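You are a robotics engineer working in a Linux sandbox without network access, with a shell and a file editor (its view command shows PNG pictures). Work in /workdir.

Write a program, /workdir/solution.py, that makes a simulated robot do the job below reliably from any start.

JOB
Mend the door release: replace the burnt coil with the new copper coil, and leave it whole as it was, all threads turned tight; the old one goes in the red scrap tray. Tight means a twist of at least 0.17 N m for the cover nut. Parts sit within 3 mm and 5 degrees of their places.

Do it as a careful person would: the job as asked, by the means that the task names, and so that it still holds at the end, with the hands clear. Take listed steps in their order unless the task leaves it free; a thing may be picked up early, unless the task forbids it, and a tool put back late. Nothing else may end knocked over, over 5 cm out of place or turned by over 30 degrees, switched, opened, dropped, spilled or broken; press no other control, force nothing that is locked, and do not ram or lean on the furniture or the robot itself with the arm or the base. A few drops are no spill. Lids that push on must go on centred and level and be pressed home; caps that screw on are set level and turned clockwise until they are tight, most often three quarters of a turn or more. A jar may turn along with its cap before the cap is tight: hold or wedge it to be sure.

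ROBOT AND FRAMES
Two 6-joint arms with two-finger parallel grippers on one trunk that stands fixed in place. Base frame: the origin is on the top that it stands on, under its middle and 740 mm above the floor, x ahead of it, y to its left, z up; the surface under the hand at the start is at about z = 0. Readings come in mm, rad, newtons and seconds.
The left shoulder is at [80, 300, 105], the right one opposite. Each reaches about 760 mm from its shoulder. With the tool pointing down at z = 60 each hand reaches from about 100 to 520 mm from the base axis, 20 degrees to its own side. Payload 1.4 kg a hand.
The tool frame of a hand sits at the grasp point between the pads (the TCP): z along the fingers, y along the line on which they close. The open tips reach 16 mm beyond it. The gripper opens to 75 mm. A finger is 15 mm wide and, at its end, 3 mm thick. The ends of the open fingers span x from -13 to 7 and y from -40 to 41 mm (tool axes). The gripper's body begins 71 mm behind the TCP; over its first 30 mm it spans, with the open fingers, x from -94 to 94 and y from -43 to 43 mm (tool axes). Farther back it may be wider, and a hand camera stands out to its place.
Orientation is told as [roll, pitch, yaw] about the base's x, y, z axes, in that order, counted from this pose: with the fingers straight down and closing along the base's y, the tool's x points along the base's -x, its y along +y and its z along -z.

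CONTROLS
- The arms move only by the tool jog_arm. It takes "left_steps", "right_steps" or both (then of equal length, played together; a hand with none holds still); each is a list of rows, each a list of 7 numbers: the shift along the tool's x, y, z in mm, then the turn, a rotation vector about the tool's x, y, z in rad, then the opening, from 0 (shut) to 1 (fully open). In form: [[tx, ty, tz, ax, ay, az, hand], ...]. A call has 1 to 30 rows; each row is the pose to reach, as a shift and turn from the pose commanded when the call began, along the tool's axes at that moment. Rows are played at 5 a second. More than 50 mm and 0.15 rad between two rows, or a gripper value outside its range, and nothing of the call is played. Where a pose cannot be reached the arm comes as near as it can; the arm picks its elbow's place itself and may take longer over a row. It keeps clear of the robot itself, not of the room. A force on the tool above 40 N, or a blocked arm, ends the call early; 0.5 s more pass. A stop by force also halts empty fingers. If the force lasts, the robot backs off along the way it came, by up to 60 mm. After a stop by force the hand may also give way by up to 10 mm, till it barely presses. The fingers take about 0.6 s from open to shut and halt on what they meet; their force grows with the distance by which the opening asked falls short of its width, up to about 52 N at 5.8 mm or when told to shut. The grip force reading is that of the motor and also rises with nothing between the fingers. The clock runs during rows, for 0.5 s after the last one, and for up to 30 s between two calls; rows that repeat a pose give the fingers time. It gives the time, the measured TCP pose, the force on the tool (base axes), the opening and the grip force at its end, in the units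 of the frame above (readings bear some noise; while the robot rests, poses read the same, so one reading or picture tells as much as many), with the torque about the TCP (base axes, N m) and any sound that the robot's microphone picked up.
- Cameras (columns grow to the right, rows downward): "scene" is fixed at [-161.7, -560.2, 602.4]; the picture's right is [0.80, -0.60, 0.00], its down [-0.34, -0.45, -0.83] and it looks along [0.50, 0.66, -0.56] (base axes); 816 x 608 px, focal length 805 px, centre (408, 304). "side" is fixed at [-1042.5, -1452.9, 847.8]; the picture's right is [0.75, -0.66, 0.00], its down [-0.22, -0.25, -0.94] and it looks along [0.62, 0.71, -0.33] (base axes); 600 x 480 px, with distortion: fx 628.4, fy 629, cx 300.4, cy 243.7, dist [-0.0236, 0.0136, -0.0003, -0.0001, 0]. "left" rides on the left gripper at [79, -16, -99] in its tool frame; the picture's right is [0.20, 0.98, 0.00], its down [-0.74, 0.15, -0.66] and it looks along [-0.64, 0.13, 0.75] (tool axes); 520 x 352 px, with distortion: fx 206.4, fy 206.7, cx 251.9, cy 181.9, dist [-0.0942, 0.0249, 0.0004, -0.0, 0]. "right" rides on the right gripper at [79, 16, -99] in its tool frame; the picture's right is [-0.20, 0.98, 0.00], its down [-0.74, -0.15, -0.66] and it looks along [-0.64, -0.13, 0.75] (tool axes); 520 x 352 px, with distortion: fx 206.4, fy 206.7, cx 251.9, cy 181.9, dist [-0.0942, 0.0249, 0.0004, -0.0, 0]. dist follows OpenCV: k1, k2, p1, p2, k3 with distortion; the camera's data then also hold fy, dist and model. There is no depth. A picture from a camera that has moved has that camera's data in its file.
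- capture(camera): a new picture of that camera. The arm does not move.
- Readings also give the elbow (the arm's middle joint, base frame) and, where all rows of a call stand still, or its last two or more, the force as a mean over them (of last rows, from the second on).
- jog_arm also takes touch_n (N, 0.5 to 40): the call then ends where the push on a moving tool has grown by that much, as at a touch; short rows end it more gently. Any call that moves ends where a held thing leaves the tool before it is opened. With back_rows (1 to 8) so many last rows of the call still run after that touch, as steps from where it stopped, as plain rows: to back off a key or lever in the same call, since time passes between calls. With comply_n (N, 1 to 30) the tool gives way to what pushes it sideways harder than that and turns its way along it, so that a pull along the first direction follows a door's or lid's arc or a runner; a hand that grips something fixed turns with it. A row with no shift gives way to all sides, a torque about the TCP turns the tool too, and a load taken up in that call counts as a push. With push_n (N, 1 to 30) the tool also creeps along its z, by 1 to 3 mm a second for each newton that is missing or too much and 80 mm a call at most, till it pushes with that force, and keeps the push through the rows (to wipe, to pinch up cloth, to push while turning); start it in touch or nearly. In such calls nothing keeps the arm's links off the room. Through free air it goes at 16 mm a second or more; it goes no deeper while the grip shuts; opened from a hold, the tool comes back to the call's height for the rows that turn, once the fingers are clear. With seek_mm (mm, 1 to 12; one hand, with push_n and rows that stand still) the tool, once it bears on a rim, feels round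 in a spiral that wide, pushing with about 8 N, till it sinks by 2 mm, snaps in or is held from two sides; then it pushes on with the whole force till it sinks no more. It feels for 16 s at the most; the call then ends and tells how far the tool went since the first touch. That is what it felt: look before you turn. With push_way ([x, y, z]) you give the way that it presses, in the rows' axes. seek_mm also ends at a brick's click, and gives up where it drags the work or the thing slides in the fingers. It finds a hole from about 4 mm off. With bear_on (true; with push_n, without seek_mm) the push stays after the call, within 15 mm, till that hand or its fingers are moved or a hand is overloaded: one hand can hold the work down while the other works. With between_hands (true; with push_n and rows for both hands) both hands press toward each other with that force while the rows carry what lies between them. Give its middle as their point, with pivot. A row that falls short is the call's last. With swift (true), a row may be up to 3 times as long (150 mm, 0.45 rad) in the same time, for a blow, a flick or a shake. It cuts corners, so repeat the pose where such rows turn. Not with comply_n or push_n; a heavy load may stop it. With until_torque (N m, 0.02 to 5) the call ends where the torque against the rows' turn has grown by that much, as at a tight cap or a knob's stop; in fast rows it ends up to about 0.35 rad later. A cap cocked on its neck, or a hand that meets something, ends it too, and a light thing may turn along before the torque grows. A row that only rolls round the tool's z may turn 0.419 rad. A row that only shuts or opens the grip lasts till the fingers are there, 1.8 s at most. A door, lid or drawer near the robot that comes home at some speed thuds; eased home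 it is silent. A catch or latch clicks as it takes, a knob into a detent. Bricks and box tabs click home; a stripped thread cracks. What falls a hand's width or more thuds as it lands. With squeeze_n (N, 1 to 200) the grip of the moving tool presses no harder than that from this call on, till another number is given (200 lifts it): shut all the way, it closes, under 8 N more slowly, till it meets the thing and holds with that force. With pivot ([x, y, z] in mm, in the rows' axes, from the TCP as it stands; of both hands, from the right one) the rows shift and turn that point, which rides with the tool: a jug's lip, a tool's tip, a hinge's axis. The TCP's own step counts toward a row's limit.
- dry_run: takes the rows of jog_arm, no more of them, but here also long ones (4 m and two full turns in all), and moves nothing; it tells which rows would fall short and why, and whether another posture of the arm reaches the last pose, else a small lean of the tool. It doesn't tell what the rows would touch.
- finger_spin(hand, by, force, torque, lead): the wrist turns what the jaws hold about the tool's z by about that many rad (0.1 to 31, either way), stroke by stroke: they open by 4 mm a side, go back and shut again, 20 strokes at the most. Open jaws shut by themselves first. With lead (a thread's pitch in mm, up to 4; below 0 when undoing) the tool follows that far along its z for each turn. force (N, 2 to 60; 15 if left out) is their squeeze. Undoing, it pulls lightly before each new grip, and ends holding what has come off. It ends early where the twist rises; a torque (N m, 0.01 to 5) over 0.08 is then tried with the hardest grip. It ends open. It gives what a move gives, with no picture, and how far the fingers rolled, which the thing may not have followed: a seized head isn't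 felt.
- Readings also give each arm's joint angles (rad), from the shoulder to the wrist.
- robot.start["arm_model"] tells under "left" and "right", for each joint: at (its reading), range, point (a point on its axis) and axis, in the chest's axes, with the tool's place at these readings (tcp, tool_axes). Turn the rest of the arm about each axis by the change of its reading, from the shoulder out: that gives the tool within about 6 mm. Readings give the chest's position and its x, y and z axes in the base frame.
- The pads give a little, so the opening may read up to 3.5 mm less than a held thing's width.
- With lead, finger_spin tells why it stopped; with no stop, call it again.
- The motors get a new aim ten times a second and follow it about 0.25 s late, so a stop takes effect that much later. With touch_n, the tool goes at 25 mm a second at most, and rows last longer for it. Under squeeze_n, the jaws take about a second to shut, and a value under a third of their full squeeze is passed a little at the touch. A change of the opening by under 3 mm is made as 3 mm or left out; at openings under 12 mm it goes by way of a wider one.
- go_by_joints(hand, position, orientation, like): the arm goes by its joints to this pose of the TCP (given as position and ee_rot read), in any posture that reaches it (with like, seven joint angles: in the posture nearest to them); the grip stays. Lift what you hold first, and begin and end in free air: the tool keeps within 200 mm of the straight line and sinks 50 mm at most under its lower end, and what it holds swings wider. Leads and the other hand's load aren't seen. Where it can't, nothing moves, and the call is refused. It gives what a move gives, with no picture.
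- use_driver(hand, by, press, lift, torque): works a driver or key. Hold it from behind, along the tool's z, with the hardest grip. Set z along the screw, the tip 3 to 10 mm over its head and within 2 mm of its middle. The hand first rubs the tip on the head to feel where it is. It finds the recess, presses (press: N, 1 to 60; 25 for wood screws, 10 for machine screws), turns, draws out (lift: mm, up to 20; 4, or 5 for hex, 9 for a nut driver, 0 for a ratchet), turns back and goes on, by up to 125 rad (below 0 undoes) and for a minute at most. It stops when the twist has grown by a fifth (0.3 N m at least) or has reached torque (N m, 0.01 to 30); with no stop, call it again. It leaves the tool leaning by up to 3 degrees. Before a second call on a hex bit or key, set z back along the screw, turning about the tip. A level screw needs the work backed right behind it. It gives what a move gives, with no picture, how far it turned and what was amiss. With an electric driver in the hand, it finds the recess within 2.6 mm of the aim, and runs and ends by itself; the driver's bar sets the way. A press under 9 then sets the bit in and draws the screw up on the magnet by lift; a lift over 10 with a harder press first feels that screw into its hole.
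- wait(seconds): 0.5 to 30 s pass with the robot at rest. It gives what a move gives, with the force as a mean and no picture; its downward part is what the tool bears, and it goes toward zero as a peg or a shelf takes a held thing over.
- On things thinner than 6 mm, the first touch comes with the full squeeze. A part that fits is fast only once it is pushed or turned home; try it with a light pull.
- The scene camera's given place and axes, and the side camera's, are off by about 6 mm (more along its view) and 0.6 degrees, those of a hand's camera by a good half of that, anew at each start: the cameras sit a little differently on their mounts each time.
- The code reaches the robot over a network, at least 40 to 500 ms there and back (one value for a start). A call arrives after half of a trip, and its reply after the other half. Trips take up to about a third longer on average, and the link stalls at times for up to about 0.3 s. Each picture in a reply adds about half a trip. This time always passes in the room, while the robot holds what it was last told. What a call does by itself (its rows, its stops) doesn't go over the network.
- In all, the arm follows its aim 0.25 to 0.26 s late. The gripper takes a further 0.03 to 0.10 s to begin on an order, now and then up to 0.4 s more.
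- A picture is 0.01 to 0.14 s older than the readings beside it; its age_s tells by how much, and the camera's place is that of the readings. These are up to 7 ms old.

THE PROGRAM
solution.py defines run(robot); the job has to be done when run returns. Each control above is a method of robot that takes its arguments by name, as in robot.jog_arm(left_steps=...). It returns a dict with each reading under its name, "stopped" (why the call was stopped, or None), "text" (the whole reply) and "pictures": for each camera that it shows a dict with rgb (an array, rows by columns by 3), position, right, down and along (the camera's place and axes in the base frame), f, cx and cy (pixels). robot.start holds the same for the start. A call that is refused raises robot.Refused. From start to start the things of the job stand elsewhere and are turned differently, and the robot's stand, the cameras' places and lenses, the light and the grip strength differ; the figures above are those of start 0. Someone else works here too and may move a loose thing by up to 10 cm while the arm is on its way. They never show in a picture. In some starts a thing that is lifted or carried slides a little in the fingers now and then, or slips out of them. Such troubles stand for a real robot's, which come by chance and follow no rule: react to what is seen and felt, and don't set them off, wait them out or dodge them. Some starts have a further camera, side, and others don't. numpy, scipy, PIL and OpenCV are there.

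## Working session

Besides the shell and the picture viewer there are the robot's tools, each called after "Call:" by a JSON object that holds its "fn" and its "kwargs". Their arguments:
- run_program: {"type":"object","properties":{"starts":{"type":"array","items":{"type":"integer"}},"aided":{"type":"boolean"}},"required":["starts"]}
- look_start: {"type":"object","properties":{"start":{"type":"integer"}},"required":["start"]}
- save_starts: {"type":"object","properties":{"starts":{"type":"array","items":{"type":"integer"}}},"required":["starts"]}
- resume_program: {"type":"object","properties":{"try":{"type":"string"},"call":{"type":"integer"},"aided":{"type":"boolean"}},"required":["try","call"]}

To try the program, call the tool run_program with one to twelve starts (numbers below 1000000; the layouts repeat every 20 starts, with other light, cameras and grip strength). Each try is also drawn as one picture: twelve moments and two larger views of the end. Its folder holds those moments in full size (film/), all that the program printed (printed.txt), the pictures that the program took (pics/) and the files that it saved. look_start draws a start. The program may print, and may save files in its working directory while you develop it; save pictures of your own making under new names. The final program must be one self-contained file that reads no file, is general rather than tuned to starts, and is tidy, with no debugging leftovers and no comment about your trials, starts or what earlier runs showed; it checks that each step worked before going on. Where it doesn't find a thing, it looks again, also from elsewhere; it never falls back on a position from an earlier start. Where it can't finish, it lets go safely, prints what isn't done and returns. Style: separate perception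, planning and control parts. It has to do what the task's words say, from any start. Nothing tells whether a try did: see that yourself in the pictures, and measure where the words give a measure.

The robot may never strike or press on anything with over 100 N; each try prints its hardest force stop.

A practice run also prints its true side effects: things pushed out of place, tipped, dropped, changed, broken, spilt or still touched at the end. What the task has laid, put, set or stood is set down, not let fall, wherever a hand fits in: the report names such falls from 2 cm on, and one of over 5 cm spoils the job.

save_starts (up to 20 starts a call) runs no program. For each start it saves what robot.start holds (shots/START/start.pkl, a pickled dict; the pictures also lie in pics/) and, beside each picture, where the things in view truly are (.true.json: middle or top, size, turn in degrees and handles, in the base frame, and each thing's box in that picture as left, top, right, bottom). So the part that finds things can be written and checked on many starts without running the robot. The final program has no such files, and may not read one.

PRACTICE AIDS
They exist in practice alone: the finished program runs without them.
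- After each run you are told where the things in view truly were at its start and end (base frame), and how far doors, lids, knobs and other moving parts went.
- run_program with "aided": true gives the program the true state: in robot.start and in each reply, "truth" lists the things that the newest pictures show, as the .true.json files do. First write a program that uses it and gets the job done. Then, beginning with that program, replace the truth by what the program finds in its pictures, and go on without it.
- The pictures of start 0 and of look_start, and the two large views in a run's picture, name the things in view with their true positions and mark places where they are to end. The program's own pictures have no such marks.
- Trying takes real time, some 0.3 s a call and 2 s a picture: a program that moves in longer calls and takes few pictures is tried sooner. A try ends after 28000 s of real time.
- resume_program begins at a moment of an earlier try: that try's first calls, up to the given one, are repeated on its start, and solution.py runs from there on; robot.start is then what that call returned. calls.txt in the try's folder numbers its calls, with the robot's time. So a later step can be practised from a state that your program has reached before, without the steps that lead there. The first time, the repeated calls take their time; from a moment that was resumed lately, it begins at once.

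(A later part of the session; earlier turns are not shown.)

View /workdir/dev/a.png

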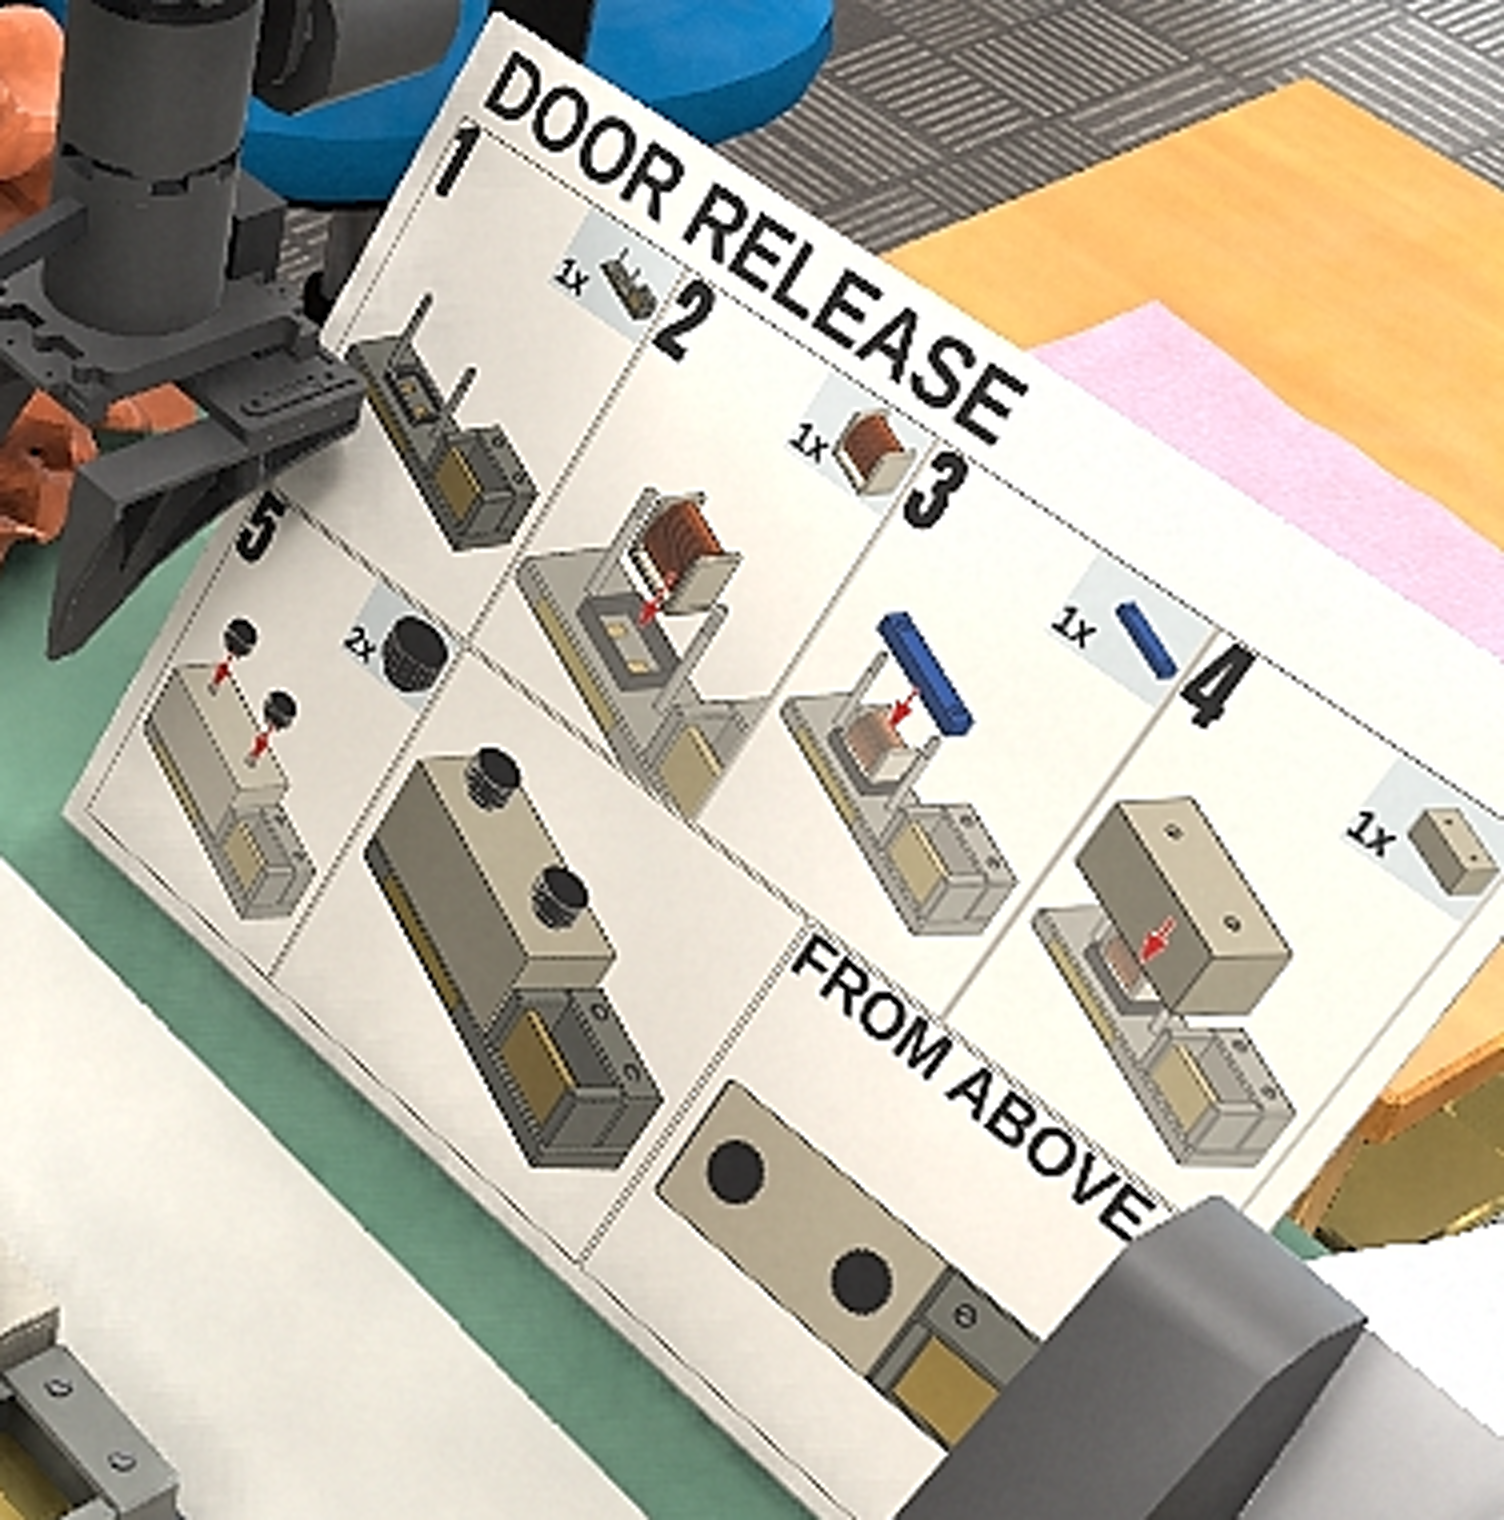

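View /workdir/dev/c.png

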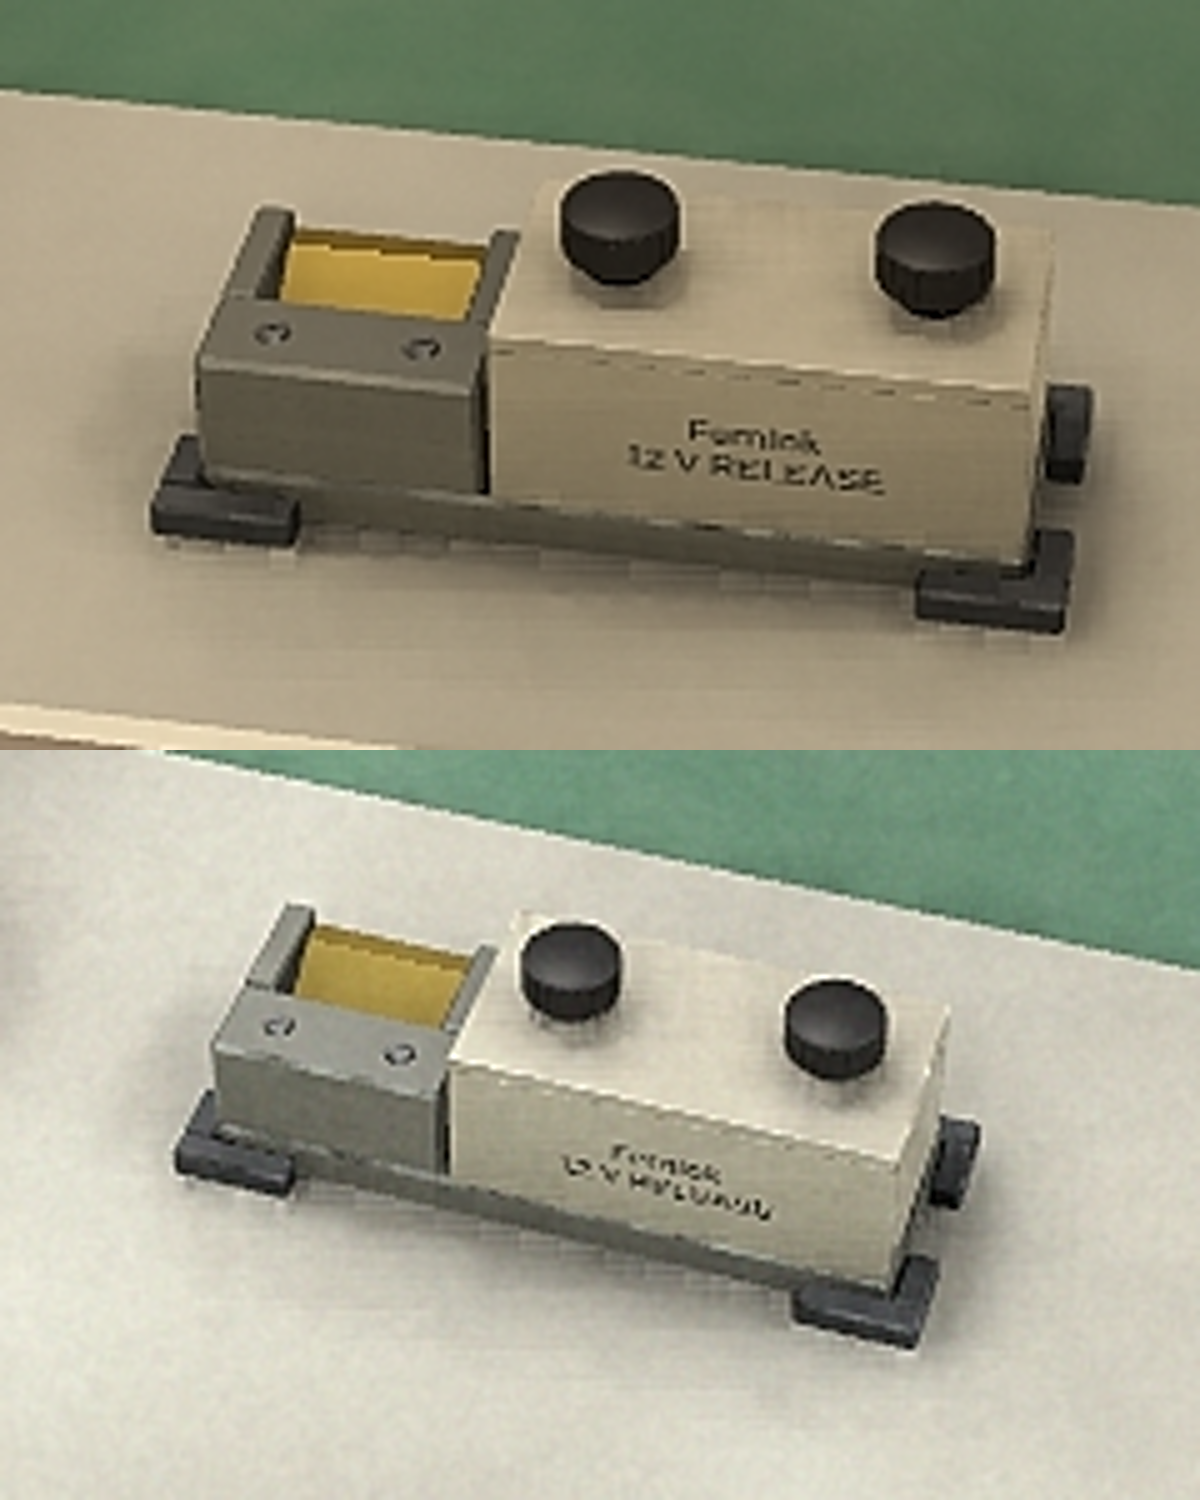

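```bash
cd /workdir; cat > solution.py <<'E'
import numpy as np, pickle, os, time
from scipy.spatial.transform import Rotation as Rot
R0=np.diag([-1.,1,-1])
def rpy(r): return Rot.from_euler('xyz',r).as_matrix()@R0
LOG=[]
class Arm:
    def __init__(s,robot,side):
        s.r=robot; s.side=side; s.upd(robot.start); s.cp=s.p.copy(); s.cR=s.R.copy(); s.g=1.0
    def upd(s,d):
        s.d=d; s.p=np.array(d[s.side+'_position']); s.R=rpy(d[s.side+'_ee_rot'])
    def go(s,p,R,g=None,step=25,hold=1,**kw):
        g=s.g if g is None else g
        dp=s.cR.T@(np.array(p)-s.cp); dr=Rot.from_matrix(s.cR.T@R).as_rotvec()
        n=int(max(1,np.ceil(np.linalg.norm(dp)/step),np.ceil(np.linalg.norm(dr)/0.14)))
        rows=[[*(dp*i/n),*(dr*i/n),g] for i in range(1,n+1)]
        rows+=[rows[-1]]*hold
        d=s.r.jog_arm(**{s.side+'_steps':[[float(x) for x in r] for r in rows]},**kw)
        s.cp=np.array(p,float); s.cR=R; s.g=g; s.upd(d)
        print(s.side,'cmd',np.round(s.cp,1),'err',np.round(s.p-s.cp,1),np.round(Rot.from_matrix(s.R@s.cR.T).as_rotvec(),3),'F',d[s.side+'_contact_force'],d['stopped'],list(d.get('pictures',{})), d['time_s'])
        LOG.append(('go',s.side,s.cp.copy(),s.cR.copy(),d))
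        return d
def run(robot):
    print(os.getcwd(), [m for m in dir(robot) if not m.startswith('_')], os.path.exists('/workdir/dev'))
    print(robot.start.keys())
    T={t['name']:t for t in robot.start['truth']} if isinstance(robot.start['truth'],list) else robot.start['truth']
    c=np.array(T['release cover']['centre'])
    L=Arm(robot,'left'); Rr=Arm(robot,'right')
    d=L.go(L.cp+[0,0,30],L.cR); print(d['text']); print(d.keys())
    def cap(n):
        d=robot.capture(camera=n); LOG.append(('cap',n,d)); return d
    d=cap('left'); print(d['text']); print(d.keys())
    for yaw in (0,-45,-90):
        for z in (180,140,110):
            L.go([c[0],c[1],z],rpy([0,0,np.radians(yaw)])); cap('left')
    cap('scene')
    R=rpy([0,0,-np.pi/2])
    for dx in [1,2,3,4,5,6,7,8,7,6,5,4,3,2,1,0]:
        L.go([c[0]+dx,c[1],110],R,hold=0)
    for dx in [1,2,3,4,5,6,7,8,7,6,5,4,3,2,1,0]:
        L.go([c[0],c[1]+dx,110],R,hold=0)
    for dx in [1,2,3,4,5,6,7,8,7,6,5,4,3,2,1,0]:
        L.go([c[0],c[1],110+dx],R,hold=0)
    L.go([400,292,150],rpy([0,0,0]))
    for g in (0.8,0.6,0.4,0.2,0):
        L.go(L.cp,L.cR,g,hold=3); cap('left'); print(L.d['left_grip_width'],L.d['left_grasp_force'])
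    pickle.dump(LOG,open('log.pkl','wb'))
E
```

```text
(no output)
```

Call:
{"fn": "run_program", "kwargs": {"starts": [0], "aided": true}}

```text
start 0: the program ran to its end; ended at 70 s after 80 calls; force stops 0; side effects: none; picture: runs/002_start0/film.png
truly, at the start (base frame, mm): copper coil middle [308.0, 304.0, 22.0], turned 171.0 degrees; release cover middle [335.0, 10.0, 41.0], turned -90.0 degrees; cover nut middle [335.0, 42.0, 70.0], turned -90.0 degrees; cover nut middle [335.0, -22.0, 70.0], turned -90.0 degrees; red scrap tray top [355.0, -265.0, 12.0], turned -90.0 degrees; red scrap tray middle [355.0, -265.0, 22.0], turned -90.0 degrees; orange t-shirt middle [617.0, 433.0, 44.0], its own corners (two of the hem, then the upper outer ends) [[523.0, 425.0, 4.0], [627.0, 452.0, 2.0], [536.0, 304.0, 12.0], [548.0, 492.0, 1.0]], the middle of its top edge [727.0, 401.0, 4.0], 12% lying open; yellow duster middle [617.0, -422.0, 21.0], its own corners [[702.0, -378.0, 1.0], [663.0, -466.0, 1.0], [667.0, -451.0, 3.0], [561.0, -332.0, 1.0]], 22% lying open; release body middle [335.0, -20.0, 40.0], turned -90.0 degrees; repair board middle [355.0, 0.0, 8.0], turned -90.0 degrees; brown postal box middle [348.0, -415.0, -193.0], turned -90.0 degrees; release leaflet middle [635.0, 37.0, 133.0], turned -90.0 degrees; brown postal box back wall middle [454.0, -415.0, -193.0], turned to -0.0 degrees (shut 90.0, open 0.0); brown postal box lid middle [555.0, -415.0, -193.0], turned to 0.0 degrees (shut 90.0, open 0.0); brown postal box right side middle [348.0, -531.0, -193.0], turned to 0.0 degrees (shut 90.0, open 0.0); brown postal box right back ear middle [454.0, -530.0, -193.0], turned to 0.0 degrees (shut 90.0, open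 0.0)
truly, at the end (base frame, mm): copper coil middle [308.0, 304.0, 22.0], turned 171.0 degrees; release cover middle [335.0, 10.0, 41.0], turned -90.0 degrees; cover nut middle [335.0, 42.0, 70.0], turned -90.0 degrees; cover nut middle [335.0, -22.0, 70.0], turned -90.0 degrees; red scrap tray top [355.0, -265.0, 12.0], turned -90.0 degrees; red scrap tray middle [355.0, -265.0, 22.0], turned -90.0 degrees; orange t-shirt middle [617.0, 433.0, 44.0], its own corners (two of the hem, then the upper outer ends) [[523.0, 425.0, 4.0], [627.0, 452.0, 2.0], [536.0, 304.0, 12.0], [548.0, 492.0, 1.0]], the middle of its top edge [727.0, 401.0, 4.0], 12% lying open; yellow duster middle [617.0, -422.0, 21.0], its own corners [[702.0, -378.0, 1.0], [663.0, -466.0, 1.0], [667.0, -451.0, 3.0], [561.0, -332.0, 1.0]], 22% lying open; release body middle [335.0, -20.0, 40.0], turned -90.0 degrees; repair board middle [355.0, 0.0, 8.0], turned -90.0 degrees; brown postal box middle [348.0, -415.0, -193.0], turned -90.0 degrees; brown postal box back wall middle [454.0, -415.0, -193.0], turned to -0.0 degrees (shut 90.0, open 0.0); brown postal box lid middle [555.0, -415.0, -193.0], turned to 0.0 degrees (shut 90.0, open 0.0); brown postal box right side middle [348.0, -531.0, -193.0], turned to 0.0 degrees (shut 90.0, open 0.0); brown postal box right back ear middle [454.0, -530.0, -193.0], turned to 0.0 degrees (shut 90.0, open 0.0); brown postal box inner wall middle [188.0, -415.0, -193.0], turned to 0.0 degrees (shut 90.0, open 0.0)
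truly, parts that move: brown postal box back wall turns from 90 (shut) to 0 (open) degrees: -0 at the start, -0 to -0 on the way, -0 at the end; brown postal box lid turns from 90 (shut) to 0 (open) degrees: 0 at the start, 0 to 0 on the way, 0 at the end; brown postal box right side turns from 90 (shut) to 0 (open) degrees: 0 at the start, 0 to 0 on the way, 0 at the end; brown postal box right back ear turns from 90 (shut) to 0 (open) degrees: 0 at the start, 0 to 0 on the way, 0 at the end; brown postal box inner wall turns from 90 (shut) to 0 (open) degrees: 0 at the start, 0 to 0 on the way, 0 at the end
 None [] 43.2
left cmd [335.  10. 110.] err [ 27.7 143.7 -28.7] [-0.003  0.033  0.012] F [0.9, 0.4, -1.1] None [] 44.1
left cmd [335.  10. 111.] err [ 27.8 143.6 -29.6] [-0.003  0.033  0.012] F [1.4, 0.0, -1.7] None [] 44.9
left cmd [335.  10. 112.] err [ 27.7 143.7 -30.5] [-0.003  0.033  0.012] F [-0.7, 1.6, -2.6] None [] 45.8
left cmd [335.  10. 113.] err [ 27.7 143.7 -31.3] [-0.003  0.033  0.012] F [1.0, 0.8, -3.0] None [] 46.6
left cmd [335.  10. 114.] err [ 27.6 143.7 -31.9] [-0.003  0.035  0.012] F [-0.7, 1.2, -3.5] None [] 47.4
left cmd [335.  10. 115.] err [ 27.5 143.6 -32.7] [-0.003  0.035  0.012] F [-0.2, 1.7, -3.8] None [] 48.3
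left cmd [335.  10. 116.] err [ 27.6 143.5 -33.6] [-0.004  0.033  0.013] F [-0.3, 2.2, -3.9] None [] 49.1
left cmd [335.  10. 117.] err [ 27.6 143.4 -34. ] [-0.003  0.033  0.01 ] F [-0.7, 2.6, -3.5] None [] 50.0
left cmd [335.  10. 118.] err [ 28.5 142.7 -34.5] [-0.005  0.03   0.011] F [-1.4, 2.3, -4.5] None [] 50.8
left cmd [335.  10. 117.] err [ 28.6 142.7 -33.4] [-0.005  0.03   0.011] F [-1.4, 1.4, -4.2] None [] 51.6
left cmd [335.  10. 116.] err [ 28.8 142.6 -32.3] [-0.007  0.028  0.01 ] F [-1.2, 2.0, -3.1] None [] 52.5
left cmd [335.  10. 115.] err [ 28.9 142.5 -31.2] [-0.007  0.028  0.01 ] F [-0.7, 1.2, -3.1] None [] 53.3
left cmd [335.  10. 114.] err [ 29.3 142.4 -30.1] [-0.007  0.026  0.011] F [1.9, -0.4, -1.1] None [] 54.1
left cmd [335.  10. 113.] err [ 29.4 142.3 -29.1] [-0.009  0.026  0.011] F [3.4, -0.2, -0.1] None [] 55.0
left cmd [335.  10. 112.] err [ 29.5 142.2 -28.1] [-0.009  0.024  0.011] F [2.3, -0.2, -0.1] None [] 55.8
left cmd [335.  10. 111.] err [ 29.7 142.1 -27.1] [-0.009  0.024  0.011] F [3.9, -2.5, 0.8] None [] 56.7
left cmd [335.  10. 110.] err [ 29.6 142.  -26. ] [-0.009  0.024  0.011] F [6.1, -2.6, 0.5] None [] 57.7
left cmd [400. 292. 150.] err [ 40.9 145.7 -24.9] [ 0.018 -0.077 -0.015] F [-13.2, -4.8, -6.5] None [] 61.1
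left cmd [400. 292. 150.] err [ 41.7 145.6 -24.2] [ 0.02  -0.08  -0.013] F [-13.9, -4.1, -6.8] None [] 62.7
60.1 0.1
left cmd [400. 292. 150.] err [ 41.9 146.  -24.1] [ 0.021 -0.08  -0.011] F [-9.1, -3.9, -4.6] None [] 64.5
44.9 0.1
left cmd [400. 292. 150.] err [ 42.  145.9 -24. ] [ 0.021 -0.08  -0.01 ] F [-6.4, -2.0, -3.0] None [] 66.4
30.0 0.1
left cmd [400. 292. 150.] err [ 42.1 145.8 -24.1] [ 0.021 -0.08  -0.011] F [-6.4, -2.7, -3.1] None [] 68.2
14.9 0.1
left cmd [400. 292. 150.] err [ 42.1 145.8 -24.2] [ 0.019 -0.08  -0.01 ] F [-6.5, -2.0, -3.3] None [] 70.1
0.0 40.2
```

```bash
cd /workdir; ls runs/*/ runs/002_start0/pics; head -c 7000 runs/002_start0/printed.txt; head -20 runs/002_start0/calls.txt | cut -c1-250
```

```text
runs/002_start0/:
calls.txt
film
film.png
log.pkl
pics
printed.txt
solution.py

runs/002_start0/pics:
000_left.json
000_left.png
000_right.json
000_right.png
000_scene.json
000_scene.png
000_side.json
000_side.png
002_left.json
002_left.png
004_left.json
004_left.png
006_left.json
006_left.png
009_left.json
009_left.png
011_left.json
011_left.png
014_left.json
014_left.png
016_left.json
016_left.png
018_left.json
018_left.png
021_left.json
021_left.png
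023_left.json
023_left.png
024_scene.json
024_scene.png
083_left.json
083_left.png
085_left.json
085_left.png
088_left.json
088_left.png
090_left.json
090_left.png
092_left.json
092_left.png
/workdir/runs/002_start0 ['Refused', 'start'] True
dict_keys(['stopped', 'text', 'time_s', 'left_position', 'left_ee_rot', 'left_contact_force', 'left_ft_torque', 'left_grip_width', 'left_grasp_force', 'left_joint angles', 'left_elbow', 'right_position', 'right_ee_rot', 'right_contact_force', 'right_ft_torque', 'right_grip_width', 'right_grasp_force', 'right_joint angles', 'right_elbow', 'chest position', 'chest axes', 'truth', 'pictures', 'arm_model'])
left cmd [399.7 291.2 140.9] err [ 1.2  0.  -2.2] [ 0.001 -0.018  0.   ] F [-7.1, 0.3, -5.1] None [] 1.2
time_s: 1.2
left_position: [400.9, 291.2, 138.7]
left_ee_rot: [-0.019, -0.021, 0.005]
left_contact_force: [-7.1, 0.3, -5.1]
left_ft_torque: [-0.03, -0.13, 0.01]
left_grip_width: 75.0
left_grasp_force: 0.0
left_joint angles: [0.014, 0.431, 0.0, 1.241, 1.449, 1.552, 0.019]
left_elbow: [190.0, 298.0, 345.0]
right_position: [400.3, -293.2, 122.2]
right_ee_rot: [0.022, 0.005, 0.019]
right_contact_force: [-0.3, 0.4, -0.7]
right_ft_torque: [0.0, -0.02, -0.02]
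right_grip_width: 75.0
right_grasp_force: 0.1
right_joint angles: [0.01, 0.447, 0.0, 1.288, 1.412, 1.548, -0.009]
right_elbow: [193.9, -299.0, 343.0]
left joints allow a turn about the tool's z of: [2.094, -2.094]
chest position: [0.1, 0.1, 105.0]
chest axes: [[1.0, 0.0, 0.0], [0.0, 1.0, 0.0], [0.0, 0.0, 1.0]]
dict_keys(['stopped', 'text', 'time_s', 'left_position', 'left_ee_rot', 'left_contact_force', 'left_ft_torque', 'left_grip_width', 'left_grasp_force', 'left_joint angles', 'left_elbow', 'right_position', 'right_ee_rot', 'right_contact_force', 'right_ft_torque', 'right_grip_width', 'right_grasp_force', 'right_joint angles', 'right_elbow', "left joints allow a turn about the tool's z of", 'chest position', 'chest axes', 'truth', 'pictures'])
taken
dict_keys(['stopped', 'text', 'taken', 'truth', 'pictures'])
left cmd [335.  10. 180.] err [ 37.2 138.4 -25.8] [-0.039 -0.029 -0.015] F [-4.6, 2.0, -4.2] None [] 3.5
left cmd [335.  10. 140.] err [ 29.7 141.5 -21.9] [-0.018  0.022 -0.011] F [7.5, -2.6, 3.3] None [] 4.9
left cmd [335.  10. 110.] err [ 31.2 139.7 -20. ] [-0.019  0.016 -0.008] F [6.9, -2.1, 2.6] None [] 6.3
left cmd [335.  10. 180.] err [ 36.7 137.5 -24.6] [-0.043 -0.034  0.031] F [-8.7, 5.3, -6.9] None [] 8.7
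left cmd [335.  10. 140.] err [ 30.3 140.8 -20. ] [-0.018  0.015  0.028] F [6.3, -2.7, 3.3] None [] 10.1
left cmd [335.  10. 110.] err [ 30.3 140.2 -19.4] [-0.018  0.015  0.026] F [6.2, -2.1, 2.0] None [] 11.8
left cmd [335.  10. 180.] err [ 35.  140.1 -37.3] [-0.01   0.024  0.037] F [1.7, 0.4, -3.3] None [] 14.0
left cmd [335.  10. 140.] err [ 30.1 142.8 -27.9] [-0.004  0.035  0.028] F [9.7, -4.6, 3.5] None [] 15.4
left cmd [335.  10. 110.] err [ 30.3 142.4 -25.2] [-0.009  0.028  0.027] F [8.1, -4.5, 2.9] None [] 16.8
left cmd [336.  10. 110.] err [ 29.6 142.1 -25.3] [-0.009  0.026  0.026] F [6.0, -3.2, 2.1] None [] 18.1
left cmd [337.  10. 110.] err [ 28.6 142.3 -25.4] [-0.009  0.026  0.024] F [4.2, -2.7, 0.6] None [] 18.9
left cmd [338.  10. 110.] err [ 27.6 142.3 -25.5] [-0.009  0.026  0.023] F [2.4, -1.0, 0.4] None [] 19.7
left cmd [339.  10. 110.] err [ 26.8 142.5 -25.6] [-0.009  0.026  0.021] F [0.2, -0.4, -0.5] None [] 20.6
left cmd [340.  10. 110.] err [ 25.8 142.5 -25.6] [-0.009  0.026  0.021] F [-0.8, -0.3, -1.1] None [] 21.4
left cmd [341.  10. 110.] err [ 24.8 143.  -25.5] [-0.009  0.026  0.021] F [-3.4, 1.9, -2.2] None [] 22.3
left cmd [342.  10. 110.] err [ 24.  143.2 -25.5] [-0.009  0.026  0.02 ] F [-5.5, 2.6, -3.0] None [] 23.1
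left cmd [343.  10. 110.] err [ 23.2 143.2 -25.4] [-0.009  0.026  0.02 ] F [-4.8, 3.1, -2.7] None [] 23.9
left cmd [342.  10. 110.] err [ 24.2 142.8 -25.3] [-0.009  0.026  0.02 ] F [-3.2, 2.0, -1.9] None [] 24.8
left cmd [341.  10. 110.] err [ 25.2 142.6 -25.1] [-0.011  0.026  0.018] F [-2.0, 0.3, -1.4] None [] 25.6
left cmd [340.  10. 110.] err [ 26.3 142.5 -25. ] [-0.01   0.024  0.018] F [0.0, 0.0, -0.9] None [] 26.4
left cmd [339.  10. 110.] err [ 27.2 142.2 -25. ] [-0.01   0.024  0.018] F [-0.4, 0.8, -1.4] None [] 27.3
left cmd [338.  10. 110.] err [ 28.3 142.1 -24.9] [-0.01   0.024  0.018] F [0.6, -0.1, -0.2] None [] 28.1
left cmd [337.  10. 110.] err [ 29.2 141.9 -24.8] [-0.01   0.024  0.018] F [3.9, -1.7, 0.0] None [] 28.9
left cmd [336.  10. 110.] err [ 30.3 141.8 -24.7] [-0.01   0.022  0.016] F [5.7, -2.8, 2.4] None [] 29.8
left cmd [335.  10. 110.] err [ 31.2 141.8 -24.7] [-0.01   0.022  0.016] F [6.9, -3.7, 2.9] None [] 30.6
left cmd [335.  11. 110.] err [ 30.5 141.2 -25.6] [-0.009  0.026  0.016] F [7.7, -4.3, 1.9] None [] 31.5
left cmd [335.  12. 110.] err [ 29.8 140.6 -26.4] [-0.007  0.028  0.016] F [8.5, -5.0, 1.7] None [] 32.3
left cmd [335.  13. 110.] err [ 29.7 139.7 -26.5] [-0.007  0.028  0.016] F [7.3, -5.3, 2.0] None [] 33.1
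left cmd [335.  14. 110.] err [ 29.8 139.1 -26.5] [-0.007  0.03   0.018] F [7.7, -4.9, 2.1] None [] 34.0
left cmd [335.  15. 110.] err [ 29.1 138.9 -27.4] [-0.005  0.032  0.018] F [8.1, -4.9, 2.3] None [] 34.8
left cmd [335.  16. 110.] err [ 29.1 138.8 -27.3] [-0.005  0.032  0.019] F [7.5, -5.9, 1.7] None [] 35.7
left cmd [335.  17. 110.] err [ 29.5 138.1 -28.2] [-0.003  0.033  0.018] F [8.5, -6.0, 1.6] None [] 36.5
left cmd [335.  18. 110.] err [ 29.3 137.4 -28.6] [-0.003  0.033  0.018] F [8.2, -5.2, 1.8] None [] 37.4
left cmd [335.  17. 110.] err [ 29.2 138.5 -28.6] [-0.003  0.033  0.018] F [7.9, -5.7, 2.2] None [] 38.2
left cmd [335.  16. 110.] err [ 29.1 139.1 -28.7] [-0.003  0.033  0.016] F [7.7, -4.6, 1.1] None [] 39.0
left cmd [335.  15. 110.] err [ 28.5 140.2 -28.6] [-0.003  0.033  0.016] F [6.3, -3.2, 1.3] None [] 39.9
left cmd [335.  14. 110.] err [ 28.3 140.5 -28.6] [-0.003  0.033  0.014] F [5.7, -3.1, 0.3] None [] 40.7
left cmd [335.  13. 110.] err [ 28.1 141.2 -28.7] [-0.003  0.033  0.014] F [3.7, -2.7, -0.5] None [] 41.5
left cmd [335.  12. 110.] err [ 28.1 142.1 -28.7] [-0.003  0.033  0.012] F [3.6, -2.4, -0.3] None [] 42.4
left cmd [335.  11. 110.] err [ 27.8 142.8 -28.7] [-0.003  0.033  0.012] F [2.8, -0.5, 0.0] None [] 43.2
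left cmd [335.  10. 110.] err [ 27.7 143.7 -28.7] [-0.003  0.033  0.012] F [0.9, 0.4, -1.1] None [] 44.1
left cmd [335.  10. 111.] err [ 27.8 143.6 -29.6] [-0.003  0.033  0.012] F [1.4, 0.0, -1.7] None [] 44.9
left cmd [335.  10. 112.] err [ 27.7 143.7 -30.5] [-0.003  0.033  0.012] F [-0.7, 1.6, -2.6] None [] 45.8
left cmd [335.  10. 113.] err [ 27.7 143.7 -31.3] [-0.003  0.033  0.012] F [1.0, 0.8, -3.0] None [] 46.6
left cmd [335.  10. 114.] err [ 27.6 143.7 -31.9] [-0.003  0.035  0.012] F [-0.7, 1.2, -3.5] None [] 47.4
left cmd [335.  10. 115.] err [ 27.5 143.6 -32.7] [-0.003  0.035  0.012] F [-0.2, 1.7, -3.8] None [] 48.3
left cmd [335.  10. 116.] err [ 27.6 143.5 -33.6] [-0.004  0.033  0.013] F [-0.3, 2.2, -3.9] None [] 49.1
left cmd [335.  10. 117.] err [ 27.6 143.4 -34. ] [-0.003  0.033  0.01 ] F [-0.7, 2.6, -3.5] None [] 50.0
left cmd [335.  10. 118.] err [ 28.5 142.7 -34.5] [-0.005  0.03   0.011] F [-1.4, 2.3, -4.5] None [] 51 1.2 s jog_arm
2 1.4 s capture
3 3.5 s jog_arm
4 3.6 s capture
5 4.9 s jog_arm
6 5.0 s capture
7 6.3 s jog_arm
8 6.5 s capture
9 8.7 s jog_arm
10 8.8 s capture
11 10.1 s jog_arm
12 10.4 s capture
13 11.8 s jog_arm
14 11.9 s capture
15 14.0 s jog_arm
16 14.1 s capture
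17 15.4 s jog_arm
18 15.5 s capture
19 16.8 s jog_arm
20 16.9 s capture
```

```bash
cd /workdir; python3 - <<'E'
import pickle
L=pickle.load(open('runs/002_start0/log.pkl','rb'))
for e in L[2:5]:
    d=e[-1]; print(e[0]); print(d['text'])
print(L[1][-1]['truth'])
print({k:v for k,v in L[1][-1]['pictures']['left'].items() if k!='rgb'})
E
```

```text
go
time_s: 3.5
left_position: [372.2, 148.4, 154.2]
left_ee_rot: [-0.039, -0.029, -0.014]
left_contact_force: [-4.6, 2.0, -4.2]
left_ft_torque: [-0.15, -0.17, -0.12]
left_grip_width: 75.0
left_grasp_force: 0.1
left_joint angles: [0.393, 0.431, 0.0, 1.178, 1.491, 1.546, 0.38]
left_elbow: [180.1, 250.0, 344.9]
left hand out of reach, approached as far as the arm can: row 7 (row 7: joint 4 at its end (1 is at the shoulder); short by 25.0 mm and 0.0 rad)
right_position: [400.3, -293.2, 122.2]
right_ee_rot: [0.022, 0.005, 0.019]
right_contact_force: [0.6, -0.4, 0.2]
right_ft_torque: [0.03, -0.02, 0.04]
right_grip_width: 75.0
right_grasp_force: 0.1
right_joint angles: [0.01, 0.447, 0.0, 1.288, 1.412, 1.548, -0.009]
right_elbow: [193.9, -299.0, 343.0]
left joints allow a turn about the tool's z of: [2.618, -1.571]
chest position: [0.1, 0.1, 105.0]
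chest axes: [[1.0, 0.0, 0.0], [0.0, 1.0, 0.0], [0.0, 0.0, 1.0]]
cap
taken
go
time_s: 4.9
left_position: [364.7, 151.5, 118.1]
left_ee_rot: [-0.018, 0.022, -0.011]
left_contact_force: [7.5, -2.6, 3.3]
left_ft_torque: [-0.04, 0.15, -0.11]
left_grip_width: 75.0
left_grasp_force: 0.2
left_joint angles: [0.393, 0.433, 0.0, 1.326, 1.396, 1.546, 0.382]
left_elbow: [181.0, 250.0, 345.0]
right_position: [400.3, -293.2, 122.2]
right_ee_rot: [0.022, 0.005, 0.019]
right_contact_force: [0.3, -0.1, -0.2]
right_ft_torque: [-0.04, -0.01, -0.01]
right_grip_width: 75.0
right_grasp_force: 0.0
right_joint angles: [0.01, 0.447, 0.0, 1.288, 1.412, 1.548, -0.009]
right_elbow: [193.9, -299.0, 343.0]
left joints allow a turn about the tool's z of: [2.618, -1.571]
chest position: [0.1, 0.1, 105.0]
chest axes: [[1.0, 0.0, 0.0], [0.0, 1.0, 0.0], [0.0, 0.0, 1.0]]
[{'name': 'copper coil', 'centre': [308.0, 304.0, 22.0], 'size': [36.0, 26.0, 28.0], 'yaw': 171.0, 'tilt': 0, 'foot_top_z': [8.0, 36.0]}, {'name': 'release cover', 'centre': [335.0, 10.0, 41.0], 'size': [108.0, 54.0, 42.0], 'yaw': -90.0, 'tilt': 0, 'foot_top_z': [20.0, 62.0]}, {'name': 'cover nut', 'centre': [335.0, 42.0, 70.0], 'size': [23.0, 23.0, 16.0], 'yaw': -90.0, 'tilt': 0, 'foot_top_z': [62.0, 78.0]}, {'name': 'cover nut', 'centre': [335.0, -22.0, 70.0], 'size': [23.0, 23.0, 16.0], 'yaw': -90.0, 'tilt': 0, 'foot_top_z': [62.0, 78.0]}, {'name': 'red scrap tray', 'top': [355.0, -265.0, 12.0], 'size': [100.0, 90.0], 'yaw': -90.0}, {'name': 'red scrap tray', 'centre': [355.0, -265.0, 22.0], 'size': [110.0, 100.0, 28.0], 'yaw': -90.0, 'tilt': 0, 'foot_top_z': [8.0, 36.0]}, {'name': 'yellow duster', 'centre': [617.0, -422.0, 21.0], 'corners': [[561.0, -332.0, 1.0], [511.0, -394.0, 15.0], [621.0, -503.0, 6.0], [702.0, -378.0, 1.0]], 'top_z':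 60.0, 'own_corners': [[702.0, -378.0, 1.0], [663.0, -466.0, 1.0], [667.0, -451.0, 3.0], [561.0, -332.0, 1.0]], 'lies_open': 0.22}, {'name': 'orange t-shirt', 'centre': [617.0, 433.0, 44.0], 'corners': [[680.0, 508.0, 62.0], [527.0, 504.0, 3.0], [552.0, 285.0, 7.0], [702.0, 332.0, 2.0]], 'top_z': 144.0, 'own_corners': [[523.0, 425.0, 4.0], [627.0, 452.0, 2.0], [536.0, 304.0, 12.0], [548.0, 492.0, 1.0]], 'lies_open': 0.12, 'neck': [727.0, 401.0, 4.0]}, {'name': 'release body', 'centre': [335.0, -20.0, 40.0], 'size': [170.0, 54.0, 64.0], 'yaw': -90.0, 'tilt': 0, 'foot_top_z': [8.0, 72.0]}, {'name': 'repair board', 'centre': [355.0, 0.0, 8.0], 'size': [700.0, 270.0, 16.0], 'yaw': -90.0, 'tilt': 0, 'foot_top_z': [0.0, 16.0]}, {'name': 'brown postal box', 'centre': [348.0, -415.0, -193.0], 'size': [183.0, 163.0, 3.0], 'yaw': -90.0, 'tilt': 0, 'foot_top_z': [-195.0, -192.0]}, {'name': 'brown postal box back wall', 'centre': [454.0, -415.0, -193.0], 'moves': 'turns', 'axis': [0.0, -1.0, 0.0], 'pivot': [430.0, -415.0, -193.0], 'now': -0.0, 'shut_open': [90.0, 0.0]}, {'name': 'release leaflet', 'centre': [635.0, 37.0, 133.0], 'size': [420.0, 193.0, 265.0], 'yaw': -90.0, 'tilt': 0, 'foot_top_z': [0.0, 265.0]}, {'name': 'brown postal box lid', 'centre': [555.0, -415.0, -193.0], 'moves': 'turns', 'axis': [0.0, -1.0, 0.0], 'pivot': [478.0, -415.0, -193.0], 'now': 0.0, 'shut_open': [90.0, 0.0]}, {'name': 'brown postal box right side', 'centre': [348.0, -531.0, -193.0], 'moves': 'turns', 'axis': [-1.0, 0.0, 0.0], 'pivot': [348.0, -506.0, -193.0], 'now': 0.0, 'shut_open': [90.0, 0.0]}, {'name': 'brown postal box right back ear', 'centre': [454.0, -530.0, -193.0], 'handles': [[474.0, -526.0, -193.0]], 'moves': 'turns', 'axis': [0.0, -1.0, 0.0], 'pivot': [427.0, -531.0, -193.0], 'now': 0.0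, 'shut_open': [90.0, 0.0]}]
{'position': array([320.6, 275.8, 237.5]), 'right': array([-0.208 ,  0.9779, -0.0234]), 'down': array([0.7237, 0.1699, 0.6688]), 'along': array([ 0.658 ,  0.1221, -0.7431]), 'f': 206.4, 'cx': 251.9, 'cy': 181.9, 'fy': 206.7, 'dist': array([-0.0942,  0.0249,  0.0004, -0.    ,  0.    ]), 'model': 'radial', 'age_s': 0.029}
```

View /workdir/runs/002_start0/film.png

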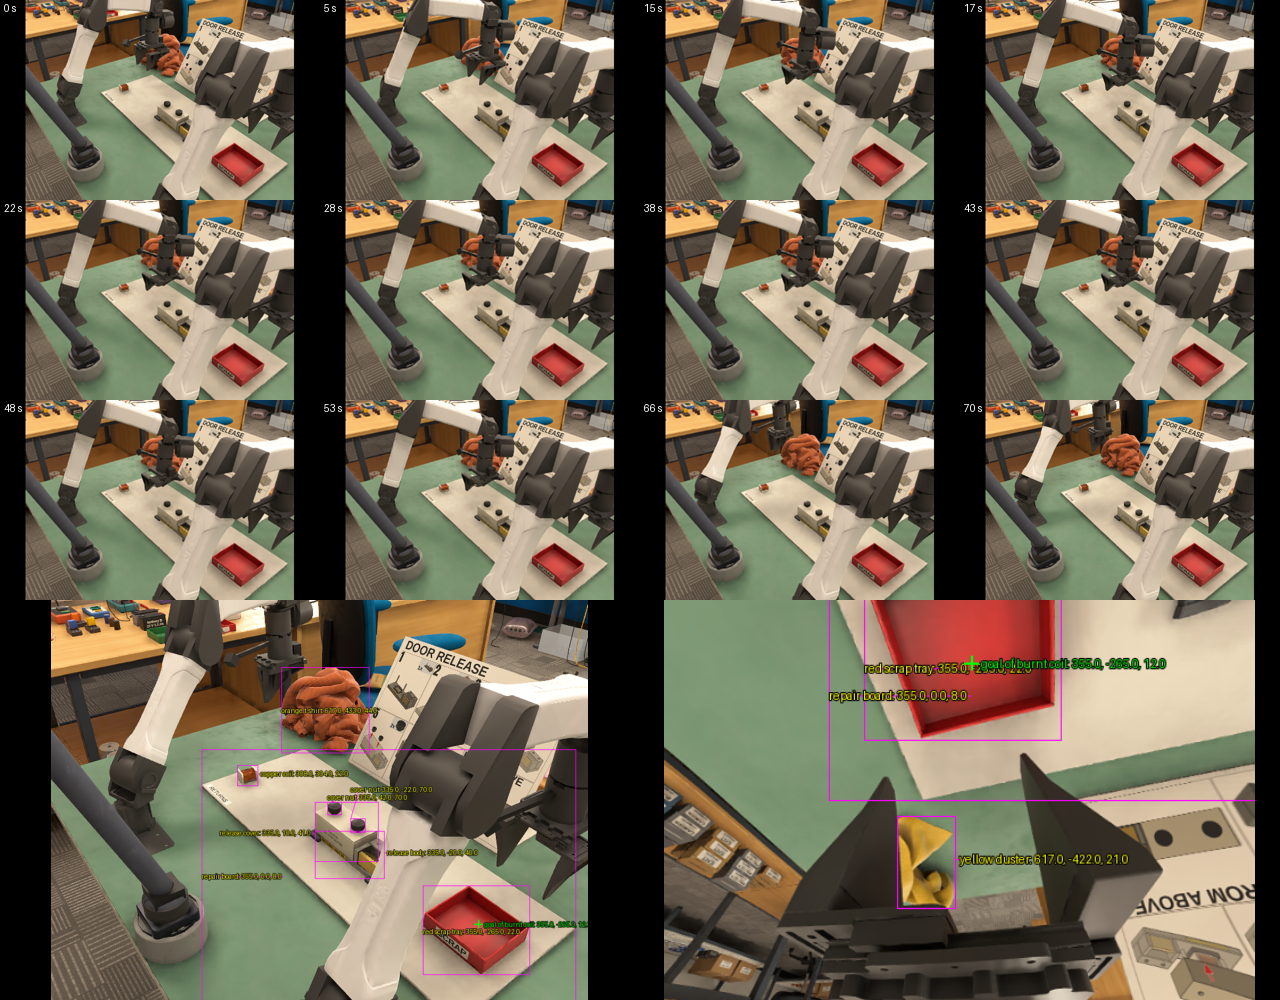

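```bash
cd /workdir; cat > dev/kin.py <<'E'
import numpy as np
from scipy.spatial.transform import Rotation as Rot
R0=np.diag([-1.,1,-1])
def rpy(r): return Rot.from_euler('xyz',r).as_matrix()@R0
def rv(v):
    v=np.asarray(v,float); a=np.linalg.norm(v)
    K=np.array([[0,-v[2],v[1]],[v[2],0,-v[0]],[-v[1],v[0],0]])
    if a<1e-9: return np.eye(3)+K
    return np.eye(3)+np.sin(a)/a*K+(1-np.cos(a))/a**2*K@K
def logr(R): return Rot.from_matrix(R).as_rotvec()
def pose(p,R):
    T=np.eye(4); T[:3,:3]=R; T[:3,3]=p; return T
J6=[0,1,3,4,5,6]
class Kin:
    def __init__(s,m,chest=(0,0,105)):
        s.at=np.array(m['at'])[J6]; s.rng=np.array(m['range'])[J6]
        s.pt=np.array(m['point'])[J6]+chest; ax=np.array(m['axis'])[J6]; s.ax=ax/np.linalg.norm(ax,axis=1)[:,None]
        U,_,V=np.linalg.svd(np.array(m['tool_axes']).T)
        s.T0=pose(np.array(m['tcp'])+chest,U@V)
    def fk(s,q,jac=False):
        R=np.eye(3); t=np.zeros(3); A=[];P=[]
        for i in range(6):
            A.append(R@s.ax[i]); P.append(R@s.pt[i]+t)
            Ri=rv(s.ax[i]*(q[i]-s.at[i])); t=t+R@(s.pt[i]-Ri@s.pt[i]); R=R@Ri
        T=pose(t,R)@s.T0
        if not jac: return T
        A=np.array(A);P=np.array(P)
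        return T,np.vstack([np.cross(A,T[:3,3]-P).T,A.T])
    def ik(s,T,q):
        q=np.array(q,float)
        for _ in range(60):
            F,J=s.fk(q,True)
            e=np.r_[T[:3,3]-F[:3,3],logr(T[:3,:3]@F[:3,:3].T)]
            if np.abs(e[:3]).max()<1e-3 and np.abs(e[3:]).max()<1e-5: return q
            dq=np.linalg.solve(J,e); q+=dq*min(1,0.3/np.abs(dq).max())
        return None
    def margin(s,q): return np.minimum(q-s.rng[:,0],s.rng[:,1]-q)
E
python3 - <<'E'
import sys,pickle; sys.path.insert(0,'dev')
from kin import *
np.set_printoptions(precision=4,suppress=True,linewidth=200)
d=pickle.load(open('shots/0/start.pkl','rb'))
K=Kin(d['arm_model']['left'])
L=pickle.load(open('runs/002_start0/log.pkl','rb'))
for e in L[:20]:
    if e[0]!='go': continue
    r=e[-1]; q=np.array(r['left_joint angles'])[J6]
    T=pose(r['left_position'],rpy(r['left_ee_rot']))
    print(K.ik(T,q)-q, K.fk(q)[:3,3]-T[:3,3])
for yaw in (0,-45,-90):
  print('yaw',yaw)
  for x in (235,285,335,400,450):
    row=[]
    for y in (-160,-120,-60,0,60,120,180,240,300,380):
        best=0
        for z in range(20,260,5):
            q=K.ik(pose([x,y,z],rpy([0,0,np.radians(yaw)])),K.at)
            if q is not None and K.margin(q).min()>0.0: best=z
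        row.append(best)
    print(x,row)
for s in range(1,4):
    d=pickle.load(open(f'shots/{s}/start.pkl','rb'))
    print({k:(v if k!='rgb' else v.shape) for k,v in d['pictures']['left'].items()})
E
```

```text
[ 0.0002 -0.0012  0.0016 -0.0012  0.0002  0.0002] [ 0.0688  0.0403 -0.0054]
[-0.0002 -0.0002  0.      0.0003 -0.0007 -0.0012] [ 0.0945 -0.0268 -0.0744]
[-0.0002 -0.0011  0.0031 -0.0018 -0.0001 -0.0002] [ 0.2394 -0.1655  0.3741]
[ 0.0019 -0.0011  0.0002  0.0001  0.0011  0.0019] [ 0.2458  0.4646 -0.3055]
[ 0.0011  0.001  -0.0007  0.0001  0.0014  0.0014] [-0.0391  0.25    0.1659]
[-0.001   0.0003  0.0003  0.0002 -0.0019  0.0009] [ 0.1302 -0.069   0.1762]
[ 0.0006 -0.0002  0.0003 -0.0012 -0.0019 -0.0005] [0.0227 0.5393 0.0612]
[ 0.0008  0.0018 -0.0021  0.0014  0.0012  0.0005] [-0.1191  0.1551  0.0251]
[-0.0003 -0.0004  0.0004 -0.0003  0.0004  0.0013] [ 0.0028 -0.1771 -0.057 ]
[ 0.0002  0.     -0.0001  0.0002  0.      0.0009] [ 0.0849  0.0507 -0.0235]
yaw 0
235 [20, 80, 130, 155, 170, 175, 175, 175, 175, 175]
285 [0, 40, 105, 140, 160, 170, 175, 180, 180, 175]
335 [0, 0, 70, 115, 140, 160, 165, 170, 170, 170]
400 [0, 0, 0, 60, 100, 125, 140, 150, 150, 145]
450 [0, 0, 0, 0, 45, 85, 105, 115, 120, 110]
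yaw -45
235 [0, 45, 110, 145, 165, 175, 175, 175, 170, 170]
285 [0, 0, 85, 130, 155, 170, 175, 180, 175, 180]
335 [0, 0, 45, 105, 135, 155, 165, 170, 175, 175]
400 [0, 0, 0, 45, 95, 125, 140, 150, 155, 155]
450 [0, 0, 0, 0, 35, 80, 105, 120, 125, 125]
yaw -90
235 [0, 45, 115, 150, 170, 175, 175, 170, 165, 160]
285 [0, 0, 90, 135, 160, 175, 175, 175, 175, 175]
335 [0, 0, 55, 115, 145, 165, 170, 175, 175, 175]
400 [0, 0, 0, 65, 110, 135, 155, 160, 165, 165]
450 [0, 0, 0, 0, 65, 105, 125, 140, 145, 145]
{'position': array([321.5, 275.8, 216.6]), 'right': array([-0.2145,  0.9765, -0.02  ]), 'down': array([0.7331, 0.1745, 0.6574]), 'along': array([ 0.6454,  0.1264, -0.7533]), 'f': 206.4, 'cx': 251.9, 'cy': 181.9, 'fy': 206.7, 'dist': array([-0.0942,  0.0249,  0.0004, -0.    ,  0.    ]), 'model': 'radial', 'age_s': 0.046, 'rgb': (352, 520, 3)}
{'position': array([319.1, 278.7, 217.8]), 'right': array([-0.2056,  0.9784, -0.0209]), 'down': array([0.7321, 0.1679, 0.6602]), 'along': array([ 0.6495,  0.1204, -0.7508]), 'f': 206.4, 'cx': 251.9, 'cy': 181.9, 'fy': 206.7, 'dist': array([-0.0942,  0.0249,  0.0004, -0.    ,  0.    ]), 'model': 'radial', 'age_s': 0.111, 'rgb': (352, 520, 3)}
{'position': array([319.7, 278. , 222.6]), 'right': array([-0.2112,  0.9773, -0.0179]), 'down': array([0.7373, 0.1714, 0.6535]), 'along': array([ 0.6417,  0.1248, -0.7568]), 'f': 206.4, 'cx': 251.9, 'cy': 181.9, 'fy': 206.7, 'dist': array([-0.0942,  0.0249,  0.0004, -0.    ,  0.    ]), 'model': 'radial', 'age_s': 0.037, 'rgb': (352, 520, 3)}
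```

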